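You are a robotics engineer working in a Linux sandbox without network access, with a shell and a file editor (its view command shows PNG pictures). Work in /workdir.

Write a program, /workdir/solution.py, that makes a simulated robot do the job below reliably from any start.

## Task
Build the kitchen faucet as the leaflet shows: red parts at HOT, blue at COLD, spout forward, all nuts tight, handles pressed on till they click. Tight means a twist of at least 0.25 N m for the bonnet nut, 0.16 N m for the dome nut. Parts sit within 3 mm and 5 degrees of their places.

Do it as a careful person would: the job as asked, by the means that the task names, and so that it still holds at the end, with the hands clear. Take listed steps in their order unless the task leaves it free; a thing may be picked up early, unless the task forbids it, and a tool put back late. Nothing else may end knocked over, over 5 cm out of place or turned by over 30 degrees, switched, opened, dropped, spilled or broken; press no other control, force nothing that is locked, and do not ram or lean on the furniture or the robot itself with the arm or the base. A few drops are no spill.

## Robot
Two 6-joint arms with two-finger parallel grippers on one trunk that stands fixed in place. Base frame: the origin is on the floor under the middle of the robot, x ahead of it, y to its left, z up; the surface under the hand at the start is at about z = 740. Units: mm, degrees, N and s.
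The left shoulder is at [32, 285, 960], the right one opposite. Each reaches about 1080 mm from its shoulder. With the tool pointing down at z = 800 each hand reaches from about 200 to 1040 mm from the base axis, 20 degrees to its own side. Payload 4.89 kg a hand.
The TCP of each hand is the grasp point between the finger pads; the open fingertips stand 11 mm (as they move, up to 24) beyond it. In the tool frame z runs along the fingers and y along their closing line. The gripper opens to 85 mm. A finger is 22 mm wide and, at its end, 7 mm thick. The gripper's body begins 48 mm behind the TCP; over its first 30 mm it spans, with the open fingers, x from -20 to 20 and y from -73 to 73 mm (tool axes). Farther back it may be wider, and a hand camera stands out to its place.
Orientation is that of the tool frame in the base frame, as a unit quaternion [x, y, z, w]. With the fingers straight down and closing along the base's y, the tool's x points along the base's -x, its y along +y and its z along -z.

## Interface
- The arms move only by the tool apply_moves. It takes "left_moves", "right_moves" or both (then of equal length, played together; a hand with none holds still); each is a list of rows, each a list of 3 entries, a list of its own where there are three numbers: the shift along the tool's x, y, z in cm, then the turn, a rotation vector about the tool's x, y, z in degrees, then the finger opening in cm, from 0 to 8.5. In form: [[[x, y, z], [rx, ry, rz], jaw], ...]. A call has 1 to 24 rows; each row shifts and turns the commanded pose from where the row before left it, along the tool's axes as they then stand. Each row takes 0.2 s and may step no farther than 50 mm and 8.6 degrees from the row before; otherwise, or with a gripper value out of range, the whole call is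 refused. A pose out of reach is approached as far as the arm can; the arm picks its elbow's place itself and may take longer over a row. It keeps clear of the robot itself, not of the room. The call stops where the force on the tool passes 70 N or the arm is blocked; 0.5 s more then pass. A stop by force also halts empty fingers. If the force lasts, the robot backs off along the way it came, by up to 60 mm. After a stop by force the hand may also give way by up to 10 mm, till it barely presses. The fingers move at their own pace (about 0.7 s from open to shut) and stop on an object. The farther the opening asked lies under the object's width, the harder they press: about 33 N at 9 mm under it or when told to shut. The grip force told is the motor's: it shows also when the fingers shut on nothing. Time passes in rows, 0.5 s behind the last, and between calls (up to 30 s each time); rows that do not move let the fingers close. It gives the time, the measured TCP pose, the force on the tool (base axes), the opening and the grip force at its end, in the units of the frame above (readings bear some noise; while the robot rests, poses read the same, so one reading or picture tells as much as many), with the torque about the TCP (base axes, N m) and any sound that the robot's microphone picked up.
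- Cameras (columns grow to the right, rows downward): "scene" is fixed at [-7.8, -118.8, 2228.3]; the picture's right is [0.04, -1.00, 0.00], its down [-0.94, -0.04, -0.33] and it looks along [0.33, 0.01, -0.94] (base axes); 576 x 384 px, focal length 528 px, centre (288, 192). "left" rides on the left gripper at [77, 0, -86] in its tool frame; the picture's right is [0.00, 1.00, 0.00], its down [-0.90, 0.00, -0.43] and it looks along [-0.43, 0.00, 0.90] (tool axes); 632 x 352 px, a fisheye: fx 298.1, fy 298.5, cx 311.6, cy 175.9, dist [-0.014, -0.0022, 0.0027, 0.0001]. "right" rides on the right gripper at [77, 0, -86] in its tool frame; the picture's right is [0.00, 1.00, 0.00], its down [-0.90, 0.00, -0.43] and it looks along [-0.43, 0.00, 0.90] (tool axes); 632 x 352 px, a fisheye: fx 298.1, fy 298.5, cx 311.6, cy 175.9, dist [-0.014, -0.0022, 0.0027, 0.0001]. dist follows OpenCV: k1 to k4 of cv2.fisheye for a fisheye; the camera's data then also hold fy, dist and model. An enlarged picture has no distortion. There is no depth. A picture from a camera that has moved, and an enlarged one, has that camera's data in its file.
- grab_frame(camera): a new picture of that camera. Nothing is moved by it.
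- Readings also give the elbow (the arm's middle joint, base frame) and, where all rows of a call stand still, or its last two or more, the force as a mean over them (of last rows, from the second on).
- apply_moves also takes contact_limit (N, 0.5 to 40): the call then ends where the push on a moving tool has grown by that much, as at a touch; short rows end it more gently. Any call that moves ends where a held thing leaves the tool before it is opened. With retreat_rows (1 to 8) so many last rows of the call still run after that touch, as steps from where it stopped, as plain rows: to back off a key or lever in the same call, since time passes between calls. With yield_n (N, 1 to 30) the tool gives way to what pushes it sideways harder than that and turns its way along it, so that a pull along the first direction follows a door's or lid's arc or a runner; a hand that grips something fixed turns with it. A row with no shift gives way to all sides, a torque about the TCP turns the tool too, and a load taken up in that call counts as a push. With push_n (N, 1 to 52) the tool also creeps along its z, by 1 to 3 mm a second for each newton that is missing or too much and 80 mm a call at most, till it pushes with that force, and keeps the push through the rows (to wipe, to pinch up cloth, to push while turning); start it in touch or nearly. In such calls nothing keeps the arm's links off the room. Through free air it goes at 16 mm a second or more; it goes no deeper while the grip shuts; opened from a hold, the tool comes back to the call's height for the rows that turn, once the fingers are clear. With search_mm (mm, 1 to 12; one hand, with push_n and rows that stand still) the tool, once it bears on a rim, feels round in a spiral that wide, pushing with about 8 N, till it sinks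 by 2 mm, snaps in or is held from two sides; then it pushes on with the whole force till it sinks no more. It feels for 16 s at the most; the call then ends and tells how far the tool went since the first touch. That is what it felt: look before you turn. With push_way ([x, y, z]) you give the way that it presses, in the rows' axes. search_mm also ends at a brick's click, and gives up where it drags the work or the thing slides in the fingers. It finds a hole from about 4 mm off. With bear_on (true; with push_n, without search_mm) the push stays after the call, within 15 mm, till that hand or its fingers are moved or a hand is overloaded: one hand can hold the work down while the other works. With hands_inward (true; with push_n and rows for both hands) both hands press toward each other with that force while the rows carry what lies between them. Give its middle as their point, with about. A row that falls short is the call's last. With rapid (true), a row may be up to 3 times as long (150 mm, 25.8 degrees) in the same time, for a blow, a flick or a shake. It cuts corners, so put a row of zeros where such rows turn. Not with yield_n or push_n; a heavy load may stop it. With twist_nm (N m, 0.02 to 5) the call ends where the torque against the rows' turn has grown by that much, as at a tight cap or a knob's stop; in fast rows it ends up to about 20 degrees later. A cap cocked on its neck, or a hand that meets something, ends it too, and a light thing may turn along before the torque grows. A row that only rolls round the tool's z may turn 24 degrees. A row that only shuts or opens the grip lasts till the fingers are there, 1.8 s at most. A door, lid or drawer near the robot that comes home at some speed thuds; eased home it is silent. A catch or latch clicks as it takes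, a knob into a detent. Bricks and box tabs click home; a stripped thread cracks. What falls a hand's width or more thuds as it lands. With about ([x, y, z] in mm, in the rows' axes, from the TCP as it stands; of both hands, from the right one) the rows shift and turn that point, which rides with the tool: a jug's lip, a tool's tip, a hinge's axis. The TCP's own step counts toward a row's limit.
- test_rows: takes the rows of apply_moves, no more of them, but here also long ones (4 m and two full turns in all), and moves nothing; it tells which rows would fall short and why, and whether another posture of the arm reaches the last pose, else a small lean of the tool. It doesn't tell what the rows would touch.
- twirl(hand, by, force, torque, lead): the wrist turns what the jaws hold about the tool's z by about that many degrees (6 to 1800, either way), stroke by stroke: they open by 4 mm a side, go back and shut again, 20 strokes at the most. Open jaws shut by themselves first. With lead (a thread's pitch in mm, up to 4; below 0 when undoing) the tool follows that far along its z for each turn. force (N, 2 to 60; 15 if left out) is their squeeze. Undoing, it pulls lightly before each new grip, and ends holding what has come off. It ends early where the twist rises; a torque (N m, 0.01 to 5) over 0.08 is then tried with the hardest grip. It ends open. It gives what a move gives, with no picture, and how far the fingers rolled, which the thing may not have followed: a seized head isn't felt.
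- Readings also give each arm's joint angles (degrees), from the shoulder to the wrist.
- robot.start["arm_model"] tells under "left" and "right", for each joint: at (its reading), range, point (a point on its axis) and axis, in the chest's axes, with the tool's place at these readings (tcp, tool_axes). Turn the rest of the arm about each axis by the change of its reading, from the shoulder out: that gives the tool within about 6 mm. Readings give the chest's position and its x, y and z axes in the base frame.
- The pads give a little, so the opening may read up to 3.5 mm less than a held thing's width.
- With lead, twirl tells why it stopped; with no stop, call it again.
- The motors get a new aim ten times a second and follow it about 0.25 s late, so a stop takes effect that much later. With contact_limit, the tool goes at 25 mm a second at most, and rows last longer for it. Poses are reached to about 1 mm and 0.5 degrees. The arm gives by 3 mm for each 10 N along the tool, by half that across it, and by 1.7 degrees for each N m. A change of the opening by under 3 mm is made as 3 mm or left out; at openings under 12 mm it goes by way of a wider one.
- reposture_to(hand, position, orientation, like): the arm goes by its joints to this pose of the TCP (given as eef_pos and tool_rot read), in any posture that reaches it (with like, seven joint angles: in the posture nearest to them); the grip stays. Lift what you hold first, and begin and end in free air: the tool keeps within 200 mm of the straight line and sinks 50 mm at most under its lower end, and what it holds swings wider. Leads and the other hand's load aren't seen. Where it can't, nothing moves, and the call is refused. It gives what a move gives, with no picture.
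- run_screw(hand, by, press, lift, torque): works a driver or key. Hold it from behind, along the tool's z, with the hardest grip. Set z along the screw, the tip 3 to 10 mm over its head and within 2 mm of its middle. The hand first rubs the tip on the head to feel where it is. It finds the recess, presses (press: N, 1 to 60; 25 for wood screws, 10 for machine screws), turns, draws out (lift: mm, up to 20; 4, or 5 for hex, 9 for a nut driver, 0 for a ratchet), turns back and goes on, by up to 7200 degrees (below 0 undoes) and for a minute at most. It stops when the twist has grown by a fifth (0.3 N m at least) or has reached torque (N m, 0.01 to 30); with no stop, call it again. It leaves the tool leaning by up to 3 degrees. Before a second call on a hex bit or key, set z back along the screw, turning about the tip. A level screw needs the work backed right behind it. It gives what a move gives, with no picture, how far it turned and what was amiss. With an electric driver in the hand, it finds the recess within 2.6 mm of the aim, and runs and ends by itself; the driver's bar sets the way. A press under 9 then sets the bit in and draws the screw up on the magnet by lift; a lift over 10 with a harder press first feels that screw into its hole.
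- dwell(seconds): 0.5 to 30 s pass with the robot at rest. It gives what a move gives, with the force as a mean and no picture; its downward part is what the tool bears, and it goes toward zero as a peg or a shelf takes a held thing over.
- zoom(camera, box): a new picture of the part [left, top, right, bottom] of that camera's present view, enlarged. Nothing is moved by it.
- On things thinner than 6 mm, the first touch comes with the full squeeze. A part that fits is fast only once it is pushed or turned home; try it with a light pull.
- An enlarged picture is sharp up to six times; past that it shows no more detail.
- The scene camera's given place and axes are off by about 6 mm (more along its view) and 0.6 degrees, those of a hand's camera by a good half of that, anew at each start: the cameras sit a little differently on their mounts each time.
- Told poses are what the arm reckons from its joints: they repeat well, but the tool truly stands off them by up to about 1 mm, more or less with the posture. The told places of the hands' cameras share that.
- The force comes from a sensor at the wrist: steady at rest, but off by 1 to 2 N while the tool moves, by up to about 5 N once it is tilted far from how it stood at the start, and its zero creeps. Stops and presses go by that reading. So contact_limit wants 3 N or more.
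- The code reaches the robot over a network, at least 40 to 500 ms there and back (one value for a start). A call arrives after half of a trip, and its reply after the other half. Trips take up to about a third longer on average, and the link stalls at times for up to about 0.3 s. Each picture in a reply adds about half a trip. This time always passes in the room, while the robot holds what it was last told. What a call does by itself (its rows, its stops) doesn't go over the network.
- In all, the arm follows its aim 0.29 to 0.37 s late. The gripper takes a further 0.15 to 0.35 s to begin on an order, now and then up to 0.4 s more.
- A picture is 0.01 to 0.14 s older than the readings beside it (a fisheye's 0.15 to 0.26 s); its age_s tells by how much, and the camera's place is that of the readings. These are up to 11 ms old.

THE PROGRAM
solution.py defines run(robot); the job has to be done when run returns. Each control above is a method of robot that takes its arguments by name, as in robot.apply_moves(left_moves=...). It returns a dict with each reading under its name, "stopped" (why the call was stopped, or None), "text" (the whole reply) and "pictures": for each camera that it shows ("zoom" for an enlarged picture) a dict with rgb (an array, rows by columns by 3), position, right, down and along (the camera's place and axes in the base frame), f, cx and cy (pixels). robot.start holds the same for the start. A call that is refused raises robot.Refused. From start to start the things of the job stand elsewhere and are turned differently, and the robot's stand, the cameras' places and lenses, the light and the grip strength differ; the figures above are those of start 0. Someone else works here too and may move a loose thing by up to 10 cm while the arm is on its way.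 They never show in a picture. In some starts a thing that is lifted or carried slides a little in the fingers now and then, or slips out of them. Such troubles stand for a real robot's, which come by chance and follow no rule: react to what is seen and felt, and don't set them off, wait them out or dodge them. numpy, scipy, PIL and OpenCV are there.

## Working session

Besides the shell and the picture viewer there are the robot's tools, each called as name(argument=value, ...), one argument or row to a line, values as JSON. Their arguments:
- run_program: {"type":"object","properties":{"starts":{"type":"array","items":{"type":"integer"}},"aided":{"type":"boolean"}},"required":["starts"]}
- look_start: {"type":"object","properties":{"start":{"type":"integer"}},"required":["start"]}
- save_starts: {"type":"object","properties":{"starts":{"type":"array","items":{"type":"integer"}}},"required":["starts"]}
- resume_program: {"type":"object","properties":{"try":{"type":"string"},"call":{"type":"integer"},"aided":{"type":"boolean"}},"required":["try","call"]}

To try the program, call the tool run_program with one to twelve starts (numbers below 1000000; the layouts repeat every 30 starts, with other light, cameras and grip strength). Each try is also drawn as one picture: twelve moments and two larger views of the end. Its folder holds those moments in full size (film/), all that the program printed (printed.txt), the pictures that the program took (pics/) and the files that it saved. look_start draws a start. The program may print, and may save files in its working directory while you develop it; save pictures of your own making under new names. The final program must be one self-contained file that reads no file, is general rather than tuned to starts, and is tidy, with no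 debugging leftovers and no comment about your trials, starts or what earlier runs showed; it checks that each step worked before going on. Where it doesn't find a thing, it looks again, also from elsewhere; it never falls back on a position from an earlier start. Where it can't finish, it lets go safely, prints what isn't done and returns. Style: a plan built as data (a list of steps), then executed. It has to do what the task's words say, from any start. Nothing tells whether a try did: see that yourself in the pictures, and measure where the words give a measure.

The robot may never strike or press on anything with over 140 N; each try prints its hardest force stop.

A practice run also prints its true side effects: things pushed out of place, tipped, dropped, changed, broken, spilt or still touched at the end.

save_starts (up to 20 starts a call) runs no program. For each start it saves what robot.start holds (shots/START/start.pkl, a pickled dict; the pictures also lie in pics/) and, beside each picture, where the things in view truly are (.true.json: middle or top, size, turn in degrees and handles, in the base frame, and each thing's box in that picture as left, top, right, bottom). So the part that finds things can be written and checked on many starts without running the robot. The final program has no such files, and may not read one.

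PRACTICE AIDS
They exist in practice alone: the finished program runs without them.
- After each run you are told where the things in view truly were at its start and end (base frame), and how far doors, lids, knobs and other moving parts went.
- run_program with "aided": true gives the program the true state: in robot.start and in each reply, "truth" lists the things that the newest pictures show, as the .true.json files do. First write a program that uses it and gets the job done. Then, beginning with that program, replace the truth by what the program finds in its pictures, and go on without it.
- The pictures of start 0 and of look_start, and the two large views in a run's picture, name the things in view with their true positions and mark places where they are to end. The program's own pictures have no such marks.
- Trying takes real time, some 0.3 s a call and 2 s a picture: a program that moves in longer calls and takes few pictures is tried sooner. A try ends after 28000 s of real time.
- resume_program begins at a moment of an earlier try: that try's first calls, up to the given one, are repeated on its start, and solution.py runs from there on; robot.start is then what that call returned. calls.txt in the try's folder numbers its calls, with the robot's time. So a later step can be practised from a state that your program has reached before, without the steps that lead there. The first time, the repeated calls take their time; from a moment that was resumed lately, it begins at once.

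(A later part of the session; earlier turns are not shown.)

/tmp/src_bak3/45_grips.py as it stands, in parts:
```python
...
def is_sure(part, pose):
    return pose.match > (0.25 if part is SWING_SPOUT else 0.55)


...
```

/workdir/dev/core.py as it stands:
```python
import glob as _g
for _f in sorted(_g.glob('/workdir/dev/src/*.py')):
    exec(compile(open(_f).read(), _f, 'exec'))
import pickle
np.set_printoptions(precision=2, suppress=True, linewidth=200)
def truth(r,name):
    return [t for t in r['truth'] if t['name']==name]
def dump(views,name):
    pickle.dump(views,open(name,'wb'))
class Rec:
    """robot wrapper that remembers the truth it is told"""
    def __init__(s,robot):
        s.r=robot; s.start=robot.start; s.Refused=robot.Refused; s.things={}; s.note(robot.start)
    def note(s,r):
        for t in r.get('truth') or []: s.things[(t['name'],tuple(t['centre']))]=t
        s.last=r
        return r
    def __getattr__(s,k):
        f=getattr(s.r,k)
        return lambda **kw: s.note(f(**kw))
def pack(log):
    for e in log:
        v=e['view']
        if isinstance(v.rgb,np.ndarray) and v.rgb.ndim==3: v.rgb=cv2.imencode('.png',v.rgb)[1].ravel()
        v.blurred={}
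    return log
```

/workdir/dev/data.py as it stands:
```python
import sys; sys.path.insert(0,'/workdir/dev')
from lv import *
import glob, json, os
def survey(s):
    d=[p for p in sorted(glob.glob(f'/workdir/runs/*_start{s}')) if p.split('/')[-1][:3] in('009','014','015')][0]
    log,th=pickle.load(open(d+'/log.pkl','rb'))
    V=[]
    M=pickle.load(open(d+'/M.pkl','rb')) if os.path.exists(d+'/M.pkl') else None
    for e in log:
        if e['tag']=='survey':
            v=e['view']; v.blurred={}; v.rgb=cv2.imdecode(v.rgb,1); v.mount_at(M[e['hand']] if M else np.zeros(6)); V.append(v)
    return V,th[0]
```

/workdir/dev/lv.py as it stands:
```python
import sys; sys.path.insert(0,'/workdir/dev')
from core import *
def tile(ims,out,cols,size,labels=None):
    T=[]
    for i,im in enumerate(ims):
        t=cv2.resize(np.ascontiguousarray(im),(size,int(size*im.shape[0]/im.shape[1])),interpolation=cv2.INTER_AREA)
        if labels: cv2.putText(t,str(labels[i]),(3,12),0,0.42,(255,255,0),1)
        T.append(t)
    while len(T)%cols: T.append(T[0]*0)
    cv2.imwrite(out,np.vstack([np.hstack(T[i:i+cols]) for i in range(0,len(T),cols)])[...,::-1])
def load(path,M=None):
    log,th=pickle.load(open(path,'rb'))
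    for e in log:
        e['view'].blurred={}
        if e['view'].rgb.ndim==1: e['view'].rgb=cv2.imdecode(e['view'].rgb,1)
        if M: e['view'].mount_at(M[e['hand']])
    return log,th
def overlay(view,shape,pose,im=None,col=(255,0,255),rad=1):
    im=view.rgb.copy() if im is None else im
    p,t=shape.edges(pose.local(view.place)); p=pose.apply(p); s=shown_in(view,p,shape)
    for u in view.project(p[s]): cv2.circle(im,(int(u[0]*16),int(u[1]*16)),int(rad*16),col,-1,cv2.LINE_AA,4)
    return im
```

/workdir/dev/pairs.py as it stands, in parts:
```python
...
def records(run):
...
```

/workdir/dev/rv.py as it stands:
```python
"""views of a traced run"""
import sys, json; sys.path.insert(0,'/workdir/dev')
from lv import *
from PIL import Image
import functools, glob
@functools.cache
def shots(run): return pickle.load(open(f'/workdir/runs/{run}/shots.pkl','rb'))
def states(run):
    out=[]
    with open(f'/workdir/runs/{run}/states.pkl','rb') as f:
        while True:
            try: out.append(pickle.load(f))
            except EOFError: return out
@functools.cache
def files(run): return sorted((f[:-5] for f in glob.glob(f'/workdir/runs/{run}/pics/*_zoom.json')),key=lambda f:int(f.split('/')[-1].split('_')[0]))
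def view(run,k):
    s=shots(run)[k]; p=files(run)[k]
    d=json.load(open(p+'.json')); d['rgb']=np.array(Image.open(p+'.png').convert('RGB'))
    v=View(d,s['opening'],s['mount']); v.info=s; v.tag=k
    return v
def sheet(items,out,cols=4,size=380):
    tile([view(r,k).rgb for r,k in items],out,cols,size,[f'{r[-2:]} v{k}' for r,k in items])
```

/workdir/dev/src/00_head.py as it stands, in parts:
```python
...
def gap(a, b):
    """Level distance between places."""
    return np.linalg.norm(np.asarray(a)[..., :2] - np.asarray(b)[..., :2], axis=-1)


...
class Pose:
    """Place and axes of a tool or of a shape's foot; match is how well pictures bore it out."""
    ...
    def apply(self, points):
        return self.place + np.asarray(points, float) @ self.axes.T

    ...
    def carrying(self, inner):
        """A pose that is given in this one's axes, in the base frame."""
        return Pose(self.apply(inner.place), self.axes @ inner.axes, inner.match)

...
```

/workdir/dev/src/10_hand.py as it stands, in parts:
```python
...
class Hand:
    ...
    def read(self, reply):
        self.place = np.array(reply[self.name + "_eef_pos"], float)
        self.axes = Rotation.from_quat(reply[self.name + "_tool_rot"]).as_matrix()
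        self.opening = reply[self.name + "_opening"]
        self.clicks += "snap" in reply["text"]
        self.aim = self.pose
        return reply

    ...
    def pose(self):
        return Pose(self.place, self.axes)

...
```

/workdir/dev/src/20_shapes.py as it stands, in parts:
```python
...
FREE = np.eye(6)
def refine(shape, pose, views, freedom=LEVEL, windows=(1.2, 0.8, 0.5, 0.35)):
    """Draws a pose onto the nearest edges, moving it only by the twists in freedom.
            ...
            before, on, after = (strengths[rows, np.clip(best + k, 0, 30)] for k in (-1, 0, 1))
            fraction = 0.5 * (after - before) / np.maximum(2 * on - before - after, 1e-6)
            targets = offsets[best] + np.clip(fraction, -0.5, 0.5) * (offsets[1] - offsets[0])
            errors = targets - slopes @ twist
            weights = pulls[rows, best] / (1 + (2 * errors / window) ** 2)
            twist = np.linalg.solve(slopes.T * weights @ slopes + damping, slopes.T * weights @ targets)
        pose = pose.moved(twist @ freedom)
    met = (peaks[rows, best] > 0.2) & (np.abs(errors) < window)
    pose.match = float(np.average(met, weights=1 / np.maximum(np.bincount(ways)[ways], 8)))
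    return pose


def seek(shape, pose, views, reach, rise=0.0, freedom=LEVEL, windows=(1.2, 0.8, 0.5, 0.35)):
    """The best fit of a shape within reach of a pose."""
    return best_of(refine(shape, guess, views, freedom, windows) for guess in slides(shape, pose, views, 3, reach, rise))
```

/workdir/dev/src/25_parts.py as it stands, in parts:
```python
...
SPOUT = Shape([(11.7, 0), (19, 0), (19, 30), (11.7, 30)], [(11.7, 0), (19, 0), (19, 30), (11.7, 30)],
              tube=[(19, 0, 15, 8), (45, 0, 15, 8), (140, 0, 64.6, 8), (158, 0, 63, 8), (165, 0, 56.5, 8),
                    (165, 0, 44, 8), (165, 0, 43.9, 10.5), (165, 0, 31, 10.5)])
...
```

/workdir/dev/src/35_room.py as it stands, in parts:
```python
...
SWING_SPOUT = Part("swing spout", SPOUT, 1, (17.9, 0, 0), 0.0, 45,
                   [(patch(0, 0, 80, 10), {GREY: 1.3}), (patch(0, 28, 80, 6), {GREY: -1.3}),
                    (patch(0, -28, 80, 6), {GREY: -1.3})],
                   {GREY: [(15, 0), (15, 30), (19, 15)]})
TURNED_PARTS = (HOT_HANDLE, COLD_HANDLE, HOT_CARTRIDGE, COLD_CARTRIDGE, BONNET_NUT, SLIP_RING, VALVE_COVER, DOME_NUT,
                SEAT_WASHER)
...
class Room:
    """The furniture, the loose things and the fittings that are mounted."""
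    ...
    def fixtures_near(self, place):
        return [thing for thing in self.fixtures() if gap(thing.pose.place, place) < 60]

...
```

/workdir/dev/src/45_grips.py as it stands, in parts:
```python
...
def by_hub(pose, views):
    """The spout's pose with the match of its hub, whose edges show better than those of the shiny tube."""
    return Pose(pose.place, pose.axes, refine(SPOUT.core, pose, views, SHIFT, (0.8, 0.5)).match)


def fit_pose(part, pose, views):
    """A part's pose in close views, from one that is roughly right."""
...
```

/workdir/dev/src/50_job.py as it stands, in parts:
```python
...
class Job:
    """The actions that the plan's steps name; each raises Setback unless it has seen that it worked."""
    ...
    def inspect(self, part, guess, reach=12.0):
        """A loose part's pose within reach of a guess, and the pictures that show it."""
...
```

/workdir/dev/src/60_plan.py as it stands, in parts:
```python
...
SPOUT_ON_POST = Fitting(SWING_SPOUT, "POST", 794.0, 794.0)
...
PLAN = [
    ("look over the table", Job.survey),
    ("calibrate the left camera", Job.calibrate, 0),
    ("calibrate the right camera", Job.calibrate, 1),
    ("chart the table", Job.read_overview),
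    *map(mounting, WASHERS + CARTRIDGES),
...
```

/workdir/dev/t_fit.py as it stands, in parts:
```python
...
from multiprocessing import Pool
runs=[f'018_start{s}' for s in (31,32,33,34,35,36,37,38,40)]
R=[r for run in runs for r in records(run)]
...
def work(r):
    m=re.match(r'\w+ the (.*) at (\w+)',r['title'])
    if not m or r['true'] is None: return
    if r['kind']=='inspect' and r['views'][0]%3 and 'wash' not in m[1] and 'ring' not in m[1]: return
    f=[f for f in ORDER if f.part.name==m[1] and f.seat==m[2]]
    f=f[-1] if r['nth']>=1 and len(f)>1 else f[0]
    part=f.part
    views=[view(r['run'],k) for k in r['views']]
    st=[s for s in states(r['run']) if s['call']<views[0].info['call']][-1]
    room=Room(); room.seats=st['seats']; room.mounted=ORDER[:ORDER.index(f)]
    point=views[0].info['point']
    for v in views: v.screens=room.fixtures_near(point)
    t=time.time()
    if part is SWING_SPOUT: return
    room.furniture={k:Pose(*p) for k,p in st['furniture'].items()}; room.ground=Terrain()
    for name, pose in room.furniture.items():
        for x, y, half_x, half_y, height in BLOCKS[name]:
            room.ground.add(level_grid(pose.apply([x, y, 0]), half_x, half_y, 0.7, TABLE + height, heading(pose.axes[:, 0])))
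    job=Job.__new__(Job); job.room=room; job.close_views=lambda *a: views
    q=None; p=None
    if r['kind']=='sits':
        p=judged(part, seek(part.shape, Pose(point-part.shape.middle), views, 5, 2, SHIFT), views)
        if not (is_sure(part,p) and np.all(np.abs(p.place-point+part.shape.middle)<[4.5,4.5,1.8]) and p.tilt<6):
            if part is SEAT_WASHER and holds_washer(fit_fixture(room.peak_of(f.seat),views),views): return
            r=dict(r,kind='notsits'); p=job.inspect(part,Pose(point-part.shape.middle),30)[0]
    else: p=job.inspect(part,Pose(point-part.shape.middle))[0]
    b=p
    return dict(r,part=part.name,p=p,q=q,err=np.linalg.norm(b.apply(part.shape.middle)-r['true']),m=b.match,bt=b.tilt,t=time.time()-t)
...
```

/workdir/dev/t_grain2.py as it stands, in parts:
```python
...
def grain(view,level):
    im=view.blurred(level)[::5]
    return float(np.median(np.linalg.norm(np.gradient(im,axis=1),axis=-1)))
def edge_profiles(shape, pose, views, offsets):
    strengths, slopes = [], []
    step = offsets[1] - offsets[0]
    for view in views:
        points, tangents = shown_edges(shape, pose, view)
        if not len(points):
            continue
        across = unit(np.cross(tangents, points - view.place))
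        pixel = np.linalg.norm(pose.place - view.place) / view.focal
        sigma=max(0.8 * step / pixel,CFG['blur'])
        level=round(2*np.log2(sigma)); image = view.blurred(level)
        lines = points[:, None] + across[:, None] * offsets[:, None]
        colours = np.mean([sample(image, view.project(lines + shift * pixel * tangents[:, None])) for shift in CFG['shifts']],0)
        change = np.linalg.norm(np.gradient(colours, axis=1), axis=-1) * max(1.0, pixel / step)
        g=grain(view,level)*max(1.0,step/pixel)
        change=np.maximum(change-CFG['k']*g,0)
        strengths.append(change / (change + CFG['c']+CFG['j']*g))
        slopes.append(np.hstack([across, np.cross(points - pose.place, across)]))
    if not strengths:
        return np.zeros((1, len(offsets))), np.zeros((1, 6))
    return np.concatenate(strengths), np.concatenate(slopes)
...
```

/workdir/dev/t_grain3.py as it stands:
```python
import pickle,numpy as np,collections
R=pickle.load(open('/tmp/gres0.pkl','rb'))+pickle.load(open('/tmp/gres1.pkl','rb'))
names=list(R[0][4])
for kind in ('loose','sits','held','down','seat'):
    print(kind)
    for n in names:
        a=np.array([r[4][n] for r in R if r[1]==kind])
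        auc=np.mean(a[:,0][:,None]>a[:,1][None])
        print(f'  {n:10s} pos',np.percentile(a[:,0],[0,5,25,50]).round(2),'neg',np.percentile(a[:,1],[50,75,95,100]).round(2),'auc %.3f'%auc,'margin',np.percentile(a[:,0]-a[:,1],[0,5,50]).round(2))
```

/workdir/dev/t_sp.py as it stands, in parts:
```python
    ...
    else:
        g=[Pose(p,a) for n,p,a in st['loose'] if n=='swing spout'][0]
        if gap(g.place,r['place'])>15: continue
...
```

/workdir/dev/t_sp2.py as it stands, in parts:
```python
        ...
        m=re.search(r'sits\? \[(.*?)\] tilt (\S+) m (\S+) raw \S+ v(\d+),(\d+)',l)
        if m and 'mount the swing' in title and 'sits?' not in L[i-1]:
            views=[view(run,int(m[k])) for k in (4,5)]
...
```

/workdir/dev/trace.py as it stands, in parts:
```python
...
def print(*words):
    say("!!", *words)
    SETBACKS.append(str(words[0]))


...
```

```bash
cd /workdir/dev; python3 - <<'E'
s=open('t_fit.py').read()
s=s.replace("is_sure(part,p)","p.sure").replace("runs=[f'018_start{s}' for s in (31,32,33,34,35,36,37,38,40)]","runs=[f'018_start{s}' for s in (31,32,33,34,35,36,37,38,40)]+[f'022_start{s}' for s in range(42,50)]")
s=s.replace("else: p=job.inspect(part,Pose(point-part.shape.middle))[0]","else: p=job.inspect(part,Pose(point-part.shape.middle),30 if gap(point,room.seats[f.seat])<5 else 12)[0]")
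s=s.replace("[4.5,4.5,1.8]","[4.5,4.5,2.4]")
open('t_fit.py','w').write(s)
E
time OMP_NUM_THREADS=1 python3 t_fit.py
```

```text
('cartridge', 'inspect', np.False_) 1 [0.22 0.22 0.22 0.22] t 6.0
('cartridge', 'inspect', np.True_) 16 [0.76 0.77 0.83 0.9 ] t 5.5
('cartridge', 'sits', np.True_) 14 [0.7  0.77 0.9  0.92] t 0.3
('cover', 'inspect', np.True_) 6 [0.76 0.78 0.83 0.87] t 6.1
('cover', 'notsits', np.False_) 5 [0.23 0.24 0.25 0.37] t 7.6
('cover', 'sits', np.True_) 14 [0.75 0.86 0.89 0.93] t 0.3
('handle', 'inspect', np.False_) 1 [0.14 0.14 0.14 0.14] t 5.5
('handle', 'inspect', np.True_) 14 [0.82 0.83 0.86 0.88] t 6.1
('handle', 'notsits', np.False_) 8 [0.   0.   0.   0.16] t 8.0
('handle', 'sits', np.True_) 28 [0.65 0.75 0.79 0.83] t 0.3
('nut10', 'inspect', np.False_) 1 [0.14 0.14 0.14 0.14] t 6.1
('nut10', 'inspect', np.True_) 12 [0.66 0.74 0.88 0.91] t 5.3
('nut10', 'notsits', np.False_) 1 [0.09 0.09 0.09 0.09] t 6.4
('nut10', 'sits', np.True_) 28 [0.79 0.81 0.88 0.96] t 0.3
('nut8', 'inspect', np.True_) 1 [0.92 0.92 0.92 0.92] t 0.3
('nut8', 'notsits', np.False_) 5 [0.42 0.42 0.53 0.6 ] t 5.7
('ring', 'inspect', np.False_) 19 [0.   0.08 0.31 0.95] t 4.4
('ring', 'inspect', np.True_) 36 [0.85 0.86 0.92 0.97] t 3.9
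('ring', 'notsits', np.False_) 15 [0.25 0.46 0.66 0.9 ] t 4.6
('ring', 'sits', np.True_) 13 [0.71 0.72 0.76 0.88] t 0.2
('washer', 'inspect', np.False_) 8 [0.09 0.1  0.13 0.68] t 3.5
('washer', 'inspect', np.True_) 45 [0.85 0.93 0.97 1.  ] t 2.9
('washer', 'notsits', np.False_) 14 [0.   0.08 0.21 0.42] t 3.7
('nut8', 'notsits', np.False_) 40 (408, 409) m 0.43 err 294.7 tilt 44 true 0.0 p 0.43
('nut8', 'notsits', np.False_) 40 (437, 438) m 0.53 err 294.2 tilt 85 true 0.0 p 0.53
('nut8', 'notsits', np.False_) 40 (466, 467) m 0.60 err 290.9 tilt 85 true 0.0 p 0.60
('nut8', 'notsits', np.False_) 40 (495, 496) m 0.56 err 294.0 tilt 85 true 0.0 p 0.56
('nut8', 'notsits', np.False_) 40 (524, 525) m 0.42 err 283.3 tilt 62 true 0.0 p 0.42
('ring', 'inspect', np.False_) 34 (391, 392) m 0.42 err 41.3 tilt 68 true 0.0 p 0.42
('ring', 'inspect', np.False_) 40 (317, 318) m 0.95 err 136.3 tilt 0 true 1.0 p 0.95
('ring', 'inspect', np.False_) 49 (198, 199) m 0.50 err 277.1 tilt 69 true 0.0 p 0.50
('ring', 'notsits', np.False_) 33 (175, 176) m 0.64 err 29.9 tilt 71 true 1.0 p 0.64
('ring', 'notsits', np.False_) 33 (212, 213) m 0.55 err 39.3 tilt 89 true 1.0 p 0.55
('ring', 'notsits', np.False_) 33 (241, 242) m 0.66 err 43.2 tilt 89 true 1.0 p 0.66
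('ring', 'notsits', np.False_) 33 (297, 298) m 0.90 err 32.2 tilt 65 true 2.0 p 0.90
('ring', 'notsits', np.False_) 33 (311, 312) m 0.79 err 31.4 tilt 64 true 2.0 p 0.79
('ring', 'notsits', np.False_) 34 (355, 356) m 0.72 err 28.8 tilt 70 true 0.0 p 0.72
('ring', 'notsits', np.False_) 34 (372, 373) m 0.67 err 28.0 tilt 71 true 0.0 p 0.67
('ring', 'notsits', np.False_) 34 (389, 390) m 0.51 err 43.0 tilt 66 true 0.0 p 0.51
('ring', 'notsits', np.False_) 34 (406, 407) m 0.74 err 35.8 tilt 70 true 0.0 p 0.74
('ring', 'notsits', np.False_) 34 (423, 424) m 0.51 err 36.5 tilt 87 true 0.0 p 0.51
('ring', 'notsits', np.False_) 37 (168, 169) m 0.42 err 203.7 tilt 69 true 0.0 p 0.42
('ring', 'notsits', np.False_) 40 (315, 316) m 0.63 err 42.9 tilt 87 true 1.0 p 0.63
('ring', 'notsits', np.False_) 40 (334, 335) m 0.78 err 40.8 tilt 88 true 1.0 p 0.78
('ring', 'notsits', np.False_) 40 (356, 357) m 0.85 err 42.5 tilt 29 true 2.0 p 0.85
('washer', 'inspect', np.False_) 35 (34, 35) m 0.68 err 3.2 tilt 0 true 0.0 p 0.68
('washer', 'notsits', np.False_) 32 (45, 46) m 0.42 err 198.8 tilt 86 true 0.0 p 0.42
('washer', 'notsits', np.False_) 32 (114, 115) m 0.40 err 191.1 tilt 83 true 0.0 p 0.40
real	4m55.901s
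user	9m39.517s
sys	0m1.810s
```

```bash
cd /workdir/dev; cat > /tmp/a.py <<'E'
import sys; sys.path.insert(0,'/workdir/dev')
from pairs import *
O=pickle.load(open('/tmp/fits.pkl','rb')); ims=[];lab=[]
ORDER=[s[2] for s in PLAN if s[1] is Job.mount]
for run,k in (('018_start33',297),('018_start33',175),('018_start34',355),('018_start40',356),('018_start40',334),('018_start40',466),('022_start49',198),('018_start35',34)):
    o=[o for o in O if o['run']==run and o['views'][0]==k][0]
    part={p.name:p for p in TURNED_PARTS}[o['part']]
    for kk in o['views']:
        v=view(run,kk); st=[s for s in states(run) if s['call']<v.info['call']][-1]
        room=Room(); room.seats=st['seats']; room.mounted=ORDER[:12] if k!=198 else ORDER[:10]; v.screens=room.fixtures_near(v.info['point'])
        ims.append(overlay(v,part.shape,o['p'],rad=1.5)); lab.append(f"{run[-2:]} v{kk} m {o['m']:.2f}")
tile(ims,'/tmp/o.png',4,380,lab)
E
python3 /tmp/a.py
```

```text
(no output)
```

View /tmp/o.png

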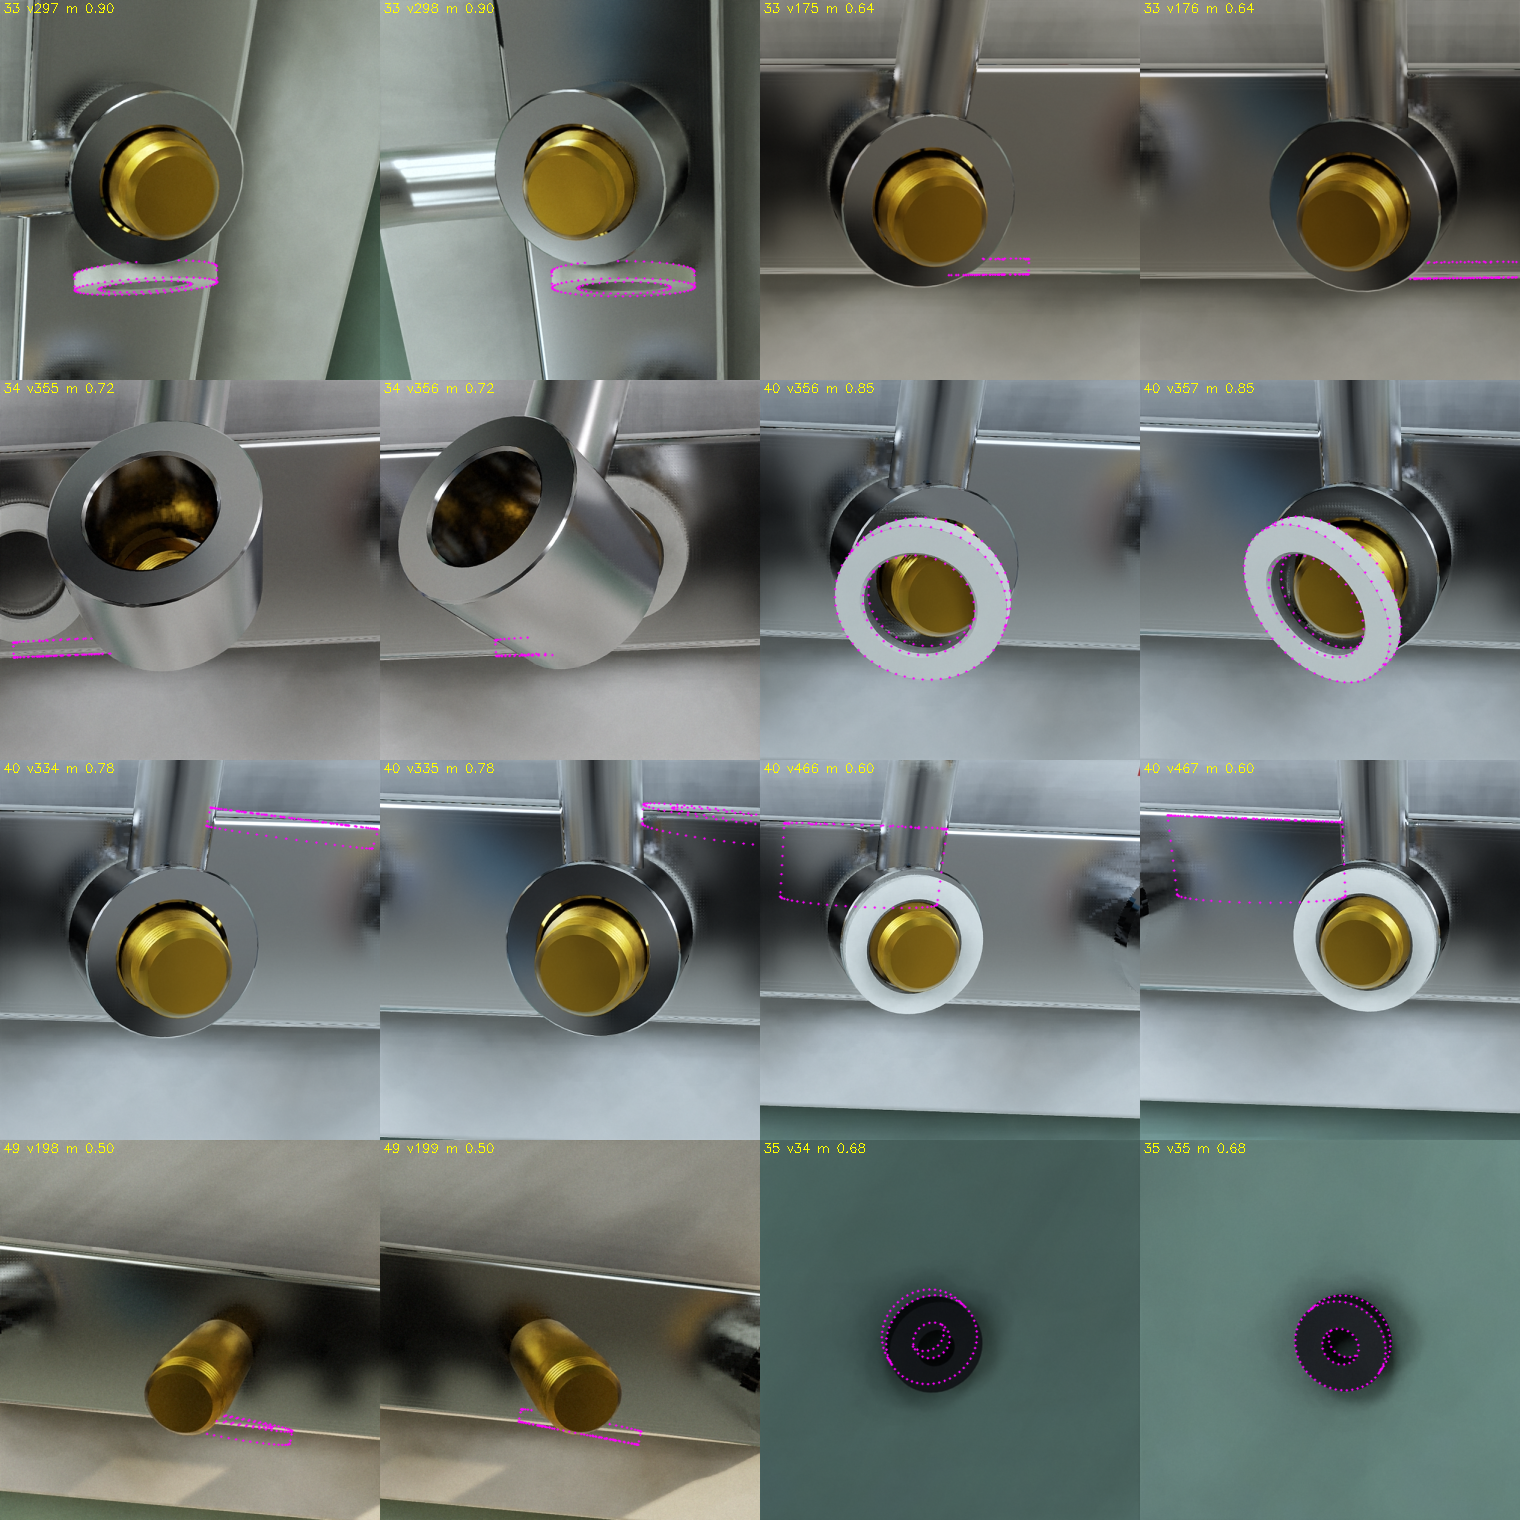

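```bash
cd /workdir; python3 - <<'E'
import sys; sys.path.insert(0,'dev'); from edit import sub
sub('20_shapes.py',
('''    pose.match = float(np.average(met, weights=1 / np.maximum(np.bincount(ways)[ways], 8)))
''','''    weights = 1 / np.maximum(np.bincount(ways)[ways], 4)
    pose.match = float(met @ weights / max(weights.sum(), 5.5))
'''))
E
cd dev; cat > /tmp/variants.txt <<'E'
{'k1.5c.3':dict(shifts=S5,k=1.5,c=0.3)}
E
sed -i 's/im=view.blurred(level)\[::5\]/im=view.blurred(level)[0][::5]/; s/image = view.blurred(level)$/image = view.blurred(level)[0]/' t_grain2.py
(OMP_NUM_THREADS=1 python3 t_grain2.py 0 & OMP_NUM_THREADS=1 python3 t_grain2.py 1; wait); python3 t_grain3.py;  time OMP_NUM_THREADS=1 python3 t_fit.py
```

```text
loose
  k1.5c.3    pos [0.7  0.76 0.83 0.86] neg [0.26 0.3  0.34 0.38] auc 1.000 margin [0.41 0.5  0.62]
sits
  k1.5c.3    pos [0.6  0.73 0.79 0.86] neg [0.31 0.35 0.43 0.52] auc 1.000 margin [0.29 0.37 0.52]
held
  k1.5c.3    pos [0.59 0.63 0.75 0.82] neg [0.34 0.4  0.47 0.55] auc 1.000 margin [0.19 0.27 0.49]
down
  k1.5c.3    pos [0.26 0.64 0.74 0.87] neg [0.39 0.47 0.53 0.62] auc 0.989 margin [-0.02  0.23  0.43]
seat
  k1.5c.3    pos [0.36 0.69 0.9  0.95] neg [0.45 0.49 0.55 0.9 ] auc 0.984 margin [-0.37  0.22  0.49]
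('cartridge', 'inspect', np.False_) 1 [0.22 0.22 0.22 0.22] t 6.3
('cartridge', 'inspect', np.True_) 16 [0.76 0.77 0.83 0.9 ] t 5.8
('cartridge', 'sits', np.True_) 14 [0.7  0.77 0.9  0.92] t 0.3
('cover', 'inspect', np.True_) 6 [0.76 0.78 0.83 0.87] t 6.2
('cover', 'notsits', np.False_) 5 [0.23 0.24 0.25 0.37] t 7.5
('cover', 'sits', np.True_) 14 [0.75 0.86 0.89 0.93] t 0.3
('handle', 'inspect', np.False_) 1 [0.14 0.14 0.14 0.14] t 5.8
('handle', 'inspect', np.True_) 14 [0.82 0.83 0.86 0.88] t 6.3
('handle', 'notsits', np.False_) 8 [0.   0.   0.   0.16] t 8.2
('handle', 'sits', np.True_) 28 [0.65 0.75 0.79 0.83] t 0.3
('nut10', 'inspect', np.False_) 1 [0.14 0.14 0.14 0.14] t 6.4
('nut10', 'inspect', np.True_) 12 [0.66 0.74 0.88 0.91] t 5.6
('nut10', 'notsits', np.False_) 1 [0.09 0.09 0.09 0.09] t 6.5
('nut10', 'sits', np.True_) 28 [0.79 0.81 0.88 0.96] t 0.3
('nut8', 'inspect', np.True_) 1 [0.92 0.92 0.92 0.92] t 0.3
('nut8', 'notsits', np.False_) 5 [0.42 0.46 0.56 0.63] t 5.5
('ring', 'inspect', np.False_) 19 [0.   0.08 0.3  0.95] t 4.4
('ring', 'inspect', np.True_) 36 [0.85 0.86 0.92 0.97] t 4.3
('ring', 'notsits', np.False_) 15 [0.24 0.36 0.46 0.9 ] t 4.7
('ring', 'sits', np.True_) 13 [0.71 0.72 0.76 0.88] t 0.2
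('washer', 'inspect', np.False_) 8 [0.09 0.1  0.13 0.68] t 3.4
('washer', 'inspect', np.True_) 45 [0.85 0.93 0.97 1.  ] t 3.2
('washer', 'notsits', np.False_) 14 [0.   0.08 0.2  0.45] t 4.0
('nut8', 'notsits', np.False_) 40 (408, 409) m 0.56 err 299.3 tilt 85 true 0.0 p 0.56
('nut8', 'notsits', np.False_) 40 (437, 438) m 0.51 err 294.2 tilt 85 true 0.0 p 0.51
('nut8', 'notsits', np.False_) 40 (466, 467) m 0.63 err 290.9 tilt 85 true 0.0 p 0.63
('nut8', 'notsits', np.False_) 40 (495, 496) m 0.58 err 294.0 tilt 85 true 0.0 p 0.58
('nut8', 'notsits', np.False_) 40 (524, 525) m 0.42 err 283.3 tilt 62 true 0.0 p 0.42
('ring', 'inspect', np.False_) 34 (391, 392) m 0.42 err 41.3 tilt 68 true 0.0 p 0.42
('ring', 'inspect', np.False_) 40 (317, 318) m 0.95 err 136.3 tilt 0 true 1.0 p 0.95
('ring', 'inspect', np.False_) 49 (198, 199) m 0.49 err 277.1 tilt 69 true 0.0 p 0.49
('ring', 'notsits', np.False_) 33 (212, 213) m 0.44 err 39.3 tilt 89 true 1.0 p 0.44
('ring', 'notsits', np.False_) 33 (241, 242) m 0.50 err 43.2 tilt 89 true 1.0 p 0.50
('ring', 'notsits', np.False_) 33 (297, 298) m 0.90 err 32.2 tilt 65 true 2.0 p 0.90
('ring', 'notsits', np.False_) 33 (311, 312) m 0.79 err 31.4 tilt 64 true 2.0 p 0.79
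('ring', 'notsits', np.False_) 34 (355, 356) m 0.45 err 28.8 tilt 70 true 0.0 p 0.45
('ring', 'notsits', np.False_) 34 (389, 390) m 0.46 err 46.7 tilt 59 true 0.0 p 0.46
('ring', 'notsits', np.False_) 34 (406, 407) m 0.50 err 41.6 tilt 90 true 0.0 p 0.50
('ring', 'notsits', np.False_) 40 (315, 316) m 0.53 err 42.9 tilt 87 true 1.0 p 0.53
('ring', 'notsits', np.False_) 40 (334, 335) m 0.68 err 40.8 tilt 88 true 1.0 p 0.68
('ring', 'notsits', np.False_) 40 (356, 357) m 0.85 err 42.5 tilt 29 true 2.0 p 0.85
('washer', 'inspect', np.False_) 35 (34, 35) m 0.68 err 3.2 tilt 0 true 0.0 p 0.68
('washer', 'notsits', np.False_) 32 (45, 46) m 0.42 err 198.8 tilt 85 true 0.0 p 0.42
('washer', 'notsits', np.False_) 32 (114, 115) m 0.45 err 191.1 tilt 83 true 0.0 p 0.45
real	4m58.105s
user	9m43.317s
sys	0m2.622s
```

```bash
cd /workdir/dev; cat > t_sp4.py <<'E'
from t_grain import *
from pairs import records
from multiprocessing import Pool
runs=[f'018_start{s}' for s in (33,34,35,38,40)]+[f'022_start{s}' for s in range(43,50)]
def work(run):
  out=[]
  for r in records(run):
    if 'mount the swing' not in r['title'] or r['kind']!='inspect': continue
    views=[view(r['run'],k) for k in r['views']]
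    st=[s for s in states(r['run']) if s['call']<views[0].info['call']][-1]
    room=Room(); room.seats=st['seats']; room.mounted=ORDER[:ORDER.index(SPOUT_ON_POST)]
    for v in views: v.screens=room.fixtures_near(views[0].info['point'])
    g=[Pose(p,a) for n,p,a in st['loose'] if n=='swing spout'][0]
    if gap(g.place,r['place'])>15: continue
    p=fit_pose(SWING_SPOUT,g,views); w=refine(SPOUT,p,views,FREE,(0.8,0.5))
    s=f"{run[-2:]} inspect {p.place} tilt {p.tilt:.0f} hub {p.match:.2f} whole {w.match:.2f} old {r['place']} {r['match']}"
    v=view(run,min(r['views'][1]+1,len(shots(run))-1))
    if v.info['opening']<40:
        l=seek(SPOUT.core,p,[v],3); l2=seek(SPOUT,p,[v],3); s+=f' last hub {l.match:.2f} {gap(l.place,p.place):.1f} whole {l2.match:.2f} {gap(l2.place,p.place):.1f}'
    out.append(s)
  S=shots(run); n=0
  for k,s in enumerate(S):
    if s['held'] and s['held'][0]=='swing spout' and np.linalg.norm(s['point']-(lambda v:Pose(v.tool_place,v.tool_axes).carrying(Pose(*s['held'][1:])).apply(SPOUT.core.middle))(view(run,k)))<3 and n<3:
        n+=1; v=view(run,k); g=Pose(v.tool_place,v.tool_axes).carrying(Pose(*s['held'][1:]))
        w=seek(SPOUT,g,[v],6,6,FREE,(2,1.2,0.8,0.5,0.35)); h=by_hub(w,[v])
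        out.append(f'   watch v{k} whole {w.match:.2f} hub {h.match:.2f} shift {w.place-g.place} tilt {w.tilt:.1f}')
  return out
with Pool(2) as P:
    for o in P.map(work,runs): print('\n'.join(o))
E
time OMP_NUM_THREADS=1 python3 t_sp4.py
```

```text
33 inspect [ 551.73 -395.08  757.6 ] tilt 16 hub 0.77 whole 0.65 old [ 551.8 -395.1  757.7] 0.41 last hub 0.94 0.3 whole 0.84 0.3
   watch v144 whole 0.75 hub 0.87 shift [ 0.11 -3.39 -1.21] tilt 1.7
   watch v145 whole 0.87 hub 0.95 shift [ 0.68  1.09 -0.25] tilt 3.4
34 inspect [ 676.87 -384.42  740.57] tilt 4 hub 0.81 whole 0.79 old [ 677.  -384.4  740.7] 0.6 last hub 0.81 0.7 whole 0.78 0.7
   watch v203 whole 0.97 hub 0.99 shift [-0.91 -0.71 -1.48] tilt 1.9
   watch v204 whole 0.97 hub 1.00 shift [-0.22  0.38 -0.11] tilt 0.8
   watch v205 whole 0.96 hub 0.98 shift [0.65 0.07 2.24] tilt 2.1
35 inspect [ 544.36 -434.9   758.05] tilt 17 hub 0.75 whole 0.60 old [ 546.7 -432.9  758.3] 0.35 last hub 0.92 0.1 whole 0.82 0.1
38 inspect [ 855.59 -416.07  739.5 ] tilt 7 hub 0.72 whole 0.66 old [ 854.6 -416.6  740. ] 0.31 last hub 0.88 2.0 whole 0.90 2.0
   watch v461 whole 0.87 hub 0.95 shift [-0.46  0.03 -0.33] tilt 0.6
   watch v462 whole 0.89 hub 0.93 shift [ 0.56 -0.    2.27] tilt 1.7
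   watch v463 whole 0.88 hub 0.95 shift [ 1.38 -0.63  0.48] tilt 2.7
40 inspect [ 507.07 -215.76  741.55] tilt 13 hub 0.81 whole 0.78 old [ 506.8 -216.   741.9] 0.53 last hub 0.86 0.8 whole 0.72 0.8
   watch v295 whole 0.97 hub 1.00 shift [-1.39  0.84 -2.95] tilt 2.3
   watch v296 whole 0.96 hub 0.99 shift [ 0.05 -0.1  -0.01] tilt 0.3
43 inspect [ 462.02 -460.84  741.48] tilt 11 hub 0.77 whole 0.65 old [ 462.  -460.8  741.8] 0.56 last hub 0.81 0.4 whole 0.70 0.4
   watch v157 whole 0.91 hub 0.93 shift [-0.63  0.64 -0.3 ] tilt 0.8
   watch v158 whole 0.78 hub 0.81 shift [ 0.27 -2.12  0.17] tilt 3.1
44 inspect [ 554.57 -442.1   758.05] tilt 18 hub 0.84 whole 0.79 old [ 554.6 -442.2  758.2] 0.71 last hub 0.84 0.4 whole 0.76 0.4
   watch v193 whole 0.91 hub 0.98 shift [-0.52 -0.02 -1.48] tilt 1.2
   watch v194 whole 0.90 hub 0.98 shift [ 1.44  0.04 -0.21] tilt 2.4
   watch v195 whole 0.88 hub 0.96 shift [-1.06  0.14 -1.51] tilt 2.0
45 inspect [ 582.54 -374.03  742.11] tilt 12 hub 0.73 whole 0.74 old [ 583.2 -374.4  742.3] 0.58 last hub 0.66 1.7 whole 0.60 1.3
   watch v177 whole 0.83 hub 0.89 shift [ 1.02 -0.23  1.17] tilt 3.3
   watch v178 whole 0.79 hub 0.86 shift [-0.01 -0.16  0.36] tilt 0.1
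   watch v179 whole 0.70 hub 0.82 shift [ 0.05 -0.24  0.04] tilt 0.5
46 inspect [ 435.47 -247.76  741.74] tilt 11 hub 0.69 whole 0.63 old [ 434.8 -248.5  742.3] 0.46
46 inspect [ 435.15 -248.77  742.33] tilt 9 hub 0.73 whole 0.67 old [ 435.2 -248.9  742.6] 0.59 last hub 0.76 0.2 whole 0.70 0.2
   watch v188 whole 0.93 hub 0.97 shift [ 0.06 -0.52 -1.13] tilt 2.4
   watch v189 whole 0.90 hub 0.96 shift [-1.43 -0.12 -1.66] tilt 0.6
   watch v190 whole 0.96 hub 0.98 shift [-0.72 -0.54 -0.27] tilt 1.6
47 inspect [ 768.82 -343.64  742.72] tilt 12 hub 0.76 whole 0.79 old [ 768.8 -343.5  742.9] 0.64 last hub 0.90 0.5 whole 0.73 0.3
48 inspect [ 414.53 -454.57  742.21] tilt 13 hub 0.78 whole 0.75 old [ 414.9 -454.3  742.9] 0.64 last hub 0.78 0.3 whole 0.72 0.3
   watch v222 whole 0.93 hub 0.98 shift [-0.47 -0.42 -1.34] tilt 0.1
   watch v223 whole 0.82 hub 0.86 shift [1.1  0.45 0.  ] tilt 2.6
49 inspect [ 558.52 -361.8   757.78] tilt 17 hub 0.84 whole 0.79 old [ 558.4 -361.9  758. ] 0.7 last hub 0.91 0.5 whole 0.81 0.5
   watch v217 whole 0.96 hub 0.97 shift [ 0.41 -0.2  -0.73] tilt 0.3
   watch v218 whole 0.98 hub 1.00 shift [-0.21  0.69  0.32] tilt 0.4
   watch v219 whole 0.96 hub 0.98 shift [-0.72  0.47 -1.21] tilt 0.5
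real	0m20.072s
user	0m38.056s
sys	0m0.764s
```

```bash
cd /workdir; grep -v "^$" runs/022_start42/log.txt | sed -n 8,75p | cut -c1-200 | awk '/test:/{n++; if(n%6!=1) next} {print}'; cat dev/t_room.py | head -40
```

```text
[140s c89]   chart body[506. -42.]1.14 board[236. -76.]0.83 rest[ 452. -434.]0.91 leaflet[632.  40.]1.06 | swing_spout[ 374. -548.]0.70 hot_handle[ 252. -320.]1.15 cold_handle[320. 156.]1.20 hot_cartr
[140s c89] == mount the seat washer at HOT
[152s c95]    fit [325.9 -99.7 739.9] tilt 0.0 m 0.96 v30,31 
[152s c95]   inspect [325.9 -99.7 739.9] tilt 0.0 m 0.96 true [326.0, -100.0, 743.0] tilt 0 
[156s c98]    straddle? [325.6 -99.7 739.9] tilt 0.0 m 0.97 raw 0.97 v32 
[160s c99]   straddle right [325.8 -99.6 740. ] tilt 0.0 m 0.94 tool [326.1 -99.7 765.5] yaw -90 tilt 0 jaw 33 v32 
[161s c101]   grasp open 17.7 held [-0.1 -0.5 25.6] m 0.91 slant 0 able ['left', 'right'] 
[168s c106]    fixture [522.   54.6 790. ] tilt 0.0 m 1.00 moved 2.2 v34 
[168s c106]   seat [522.   54.6 790. ] yaw -84 v34 
[171s c108]    watch [521.9  54.3 817.2] tilt 0.2 m 0.92 held [-0.2 -0.2 25.6] v35 
[174s c111]    watch [521.9  54.7 812.7] tilt 0.2 m 0.81 held [-0.1 -0.5 25.6] v36 
[174s c111]   lower ok [521.9  54.7 812.7] 
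[182s c119]    fixture [522.1  54.8 790. ] tilt 0.0 m 0.98 moved 0.2 v37,38 
[182s c119]   sits True true [523.0, 54.0, 797.0] tilt 0 
[182s c119] == mount the seat washer at COLD
[196s c127]    fit [228.8 275.7 740.5] tilt 0.0 m 1.00 v39,40 
[196s c127]   inspect [228.8 275.7 740.5] tilt 0.0 m 1.00 true [229.0, 275.0, 743.0] tilt 0 
[201s c129]    test: right hand would fall short: row 10, 11, 12 (row 10: the arm would meet the other arm; short by 63.0 mm and 3.0 degrees; no clear posture reaches the last pose from here;
[201s c135]    test: right hand would fall short: row 9, 10, 11, 12 (row 9: the arm would meet the other arm; short by 17.0 mm and 0.0 degrees; no clear posture reaches the last pose from her
[201s c141]    test: right hand would fall short: row 9, 10, 11, 12 (row 9: the arm would meet the other arm; short by 18.0 mm and 1.0 degrees; no clear posture reaches the last pose from her
[201s c147]    test: right hand would fall short: row 9, 10, 11, 12 (row 9: the arm would meet the other arm; short by 53.0 mm and 7.0 degrees; no clear posture reaches the last pose from her
[201s c153]    test: right hand would fall short: row 10, 11, 12, 13 (row 10: the arm would meet the other arm; short by 90.0 mm and 6.0 degrees; no clear posture reaches the last pose from h
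[201s c158]   NO OPTION of 5280 
[201s c158] !! mount the seat washer at COLD: no hand gets to the seat washer
[258s c199]   chart body[506. -44.]1.13 board[236. -78.]0.84 rest[ 452. -434.]0.90 leaflet[632.  40.]1.04 | swing_spout[ 380. -553.]0.67 hot_handle[ 252. -320.]1.15 cold_handle[320. 156.]1.20 hot_cart
[272s c205]    fixture [ 489.3 -142.9  790. ] tilt 0.0 m 0.97 moved 1.1 v53,54 
[277s c211]    fit [ 492.1 -146.9  792.3] tilt 0.0 m 0.00 v55,56 
[277s c211]   inspect [ 492.1 -146.9  792.3] tilt 0.0 m 0.00 true [523.0, 54.0, 797.0] tilt 0 
[277s c211]   sits False true [523.0, 54.0, 797.0] tilt 0 
[291s c218]    fit [228.8 275.8 740.1] tilt 0.0 m 0.99 v57,58 
[291s c218]   inspect [228.8 275.8 740.1] tilt 0.0 m 0.99 true [229.0, 275.0, 743.0] tilt 0 
[296s c220]    test: right hand would fall short: row 10, 11, 12 (row 10: the arm would meet the other arm; short by 63.0 mm and 3.0 degrees; no clear posture reaches the last pose from here;
[296s c226]    test: right hand would fall short: row 9, 10, 11, 12 (row 9: the arm would meet the other arm; short by 17.0 mm and 0.0 degrees; no clear posture reaches the last pose from her
import sys; sys.path.insert(0,'/workdir/dev')
from data import *
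import time
NAMES={'body':'faucet body','board':'washer board','rest':'spout rest','leaflet':'leaflet'}
def check(V,th,s):
    t=time.time(); C=Chart(V); R=Room(); R.read_furniture(C); t1=time.time(); R.read_parts(C); t2=time.time()
    out=[]
    for k,p in R.furniture.items():
        T=[t for t in th if t['name']==NAMES[k]]
        c=p.apply([96.5,0,0]) if k=='leaflet' else p.place
        out.append(f"{k} {p.match:.2f}"+(f" d{gap(c,T[0]['centre']):.0f} a{wrap(heading(p.axes[:,0])-T[0]['yaw']-90):.0f}" if T else ''))
    o2=[]
    for x in R.loose:
        if x.part is None: o2.append(f'STRAY {x.pose.place} {x.pose.match:.2f}'); continue
        T=[t for t in th if t['name']==x.part.name]
        if x.part is SWING_SPOUT:
            o2.append(f"spout {x.pose.match:.2f} d{(x.pose.apply([78,0,36.5])-T[0]['centre']).round()} tilt {x.pose.tilt:.0f}/{T[0]['tilt']} a{wrap(heading(x.pose.axes[:,0])-T[0]['yaw']+90):.0f}")
        else:
            d=min(gap(x.pose.place,t['centre']) for t in T); o2.append(f"{x.part.name[:6]} {x.pose.match:.2f}"+(f" !!{d:.0f}" if d>12 else ''))
    print(s,f'{t1-t:.1f}+{t2-t1:.1f}s',len(R.loose),'; '.join(out),'\n    ','; '.join(o2),flush=True)
    return C,R
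if __name__=='__main__':
    for s in map(int,sys.argv[1:]):
        V,th=survey(s); check(V,th,s)
```

```bash
cd /workdir; ls shots | tr '\n' ' '; cat dev/data.py | head -30; python3 - <<'E'
import json,glob,numpy as np
P=[]
for s in range(20):
    seen={}
    for f in glob.glob(f'/workdir/shots/{s}/pics/*.true.json'):
        d=json.load(open(f)); d=d if isinstance(d,list) else d.get('things',d)
        for t in d: seen[(t['name'],tuple(t['centre']))]=t
    for (n,c),t in seen.items():
        if n in('leaflet','faucet body','washer board','spout rest'): continue
        P.append((min(np.hypot(c[0]-60,c[1]-420),np.hypot(c[0]-60,c[1]+420)),s,n,c))
P.sort()
for p in P[:22]: print(round(p[0]),p[1:])
A=np.array([p[3] for p in P]); print(A.min(0),A.max(0))
E
```

```text
0 1 10 11 12 13 14 15 16 17 18 19 2 3 32 36 37 38 4 5 6 7 8 9 import sys; sys.path.insert(0,'/workdir/dev')
from lv import *
import glob, json, os
def survey(s):
    d=[p for p in sorted(glob.glob(f'/workdir/runs/*_start{s}')) if p.split('/')[-1][:3] in('009','014','015')][0]
    log,th=pickle.load(open(d+'/log.pkl','rb'))
    V=[]
    M=pickle.load(open(d+'/M.pkl','rb')) if os.path.exists(d+'/M.pkl') else None
    for e in log:
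        if e['tag']=='survey':
            v=e['view']; v.blurred={}; v.rgb=cv2.imdecode(v.rgb,1); v.mount_at(M[e['hand']] if M else np.zeros(6)); V.append(v)
    return V,th[0]
209 (16, 'cold handle', (266.0, 382.0, 753.0))
216 (12, 'hot handle', (251.0, -320.0, 753.0))
221 (9, 'cold handle', (251.0, 309.0, 753.0))
223 (12, 'seat washer', (229.0, 275.0, 743.0))
228 (18, 'dome nut', (282.0, 474.0, 751.0))
230 (14, 'cold cartridge', (290.0, 417.0, 763.0))
233 (5, 'seat washer', (292.0, -395.0, 743.0))
234 (11, 'hot handle', (293.0, -398.0, 753.0))
243 (9, 'cold cartridge', (299.0, 374.0, 763.0))
247 (5, 'hot handle', (285.0, -318.0, 753.0))
259 (7, 'cold handle', (319.0, 414.0, 753.0))
265 (10, 'cold cartridge', (323.0, 385.0, 763.0))
266 (17, 'cold cartridge', (326.0, 418.0, 763.0))
273 (5, 'cold handle', (323.0, 347.0, 753.0))
273 (14, 'cold handle', (316.0, 325.0, 753.0))
274 (7, 'cold cartridge', (314.0, 318.0, 763.0))
277 (2, 'cold cartridge', (323.0, 334.0, 763.0))
281 (10, 'hot cartridge', (341.0, -407.0, 763.0))
284 (9, 'dome nut', (342.0, 454.0, 751.0))
288 (9, 'hot handle', (289.0, -245.0, 753.0))
289 (16, 'hot cartridge', (241.0, -195.0, 763.0))
292 (1, 'seat washer', (352.0, 426.0, 743.0))
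[ 226. -535.  743.] [859. 534. 787.]
```

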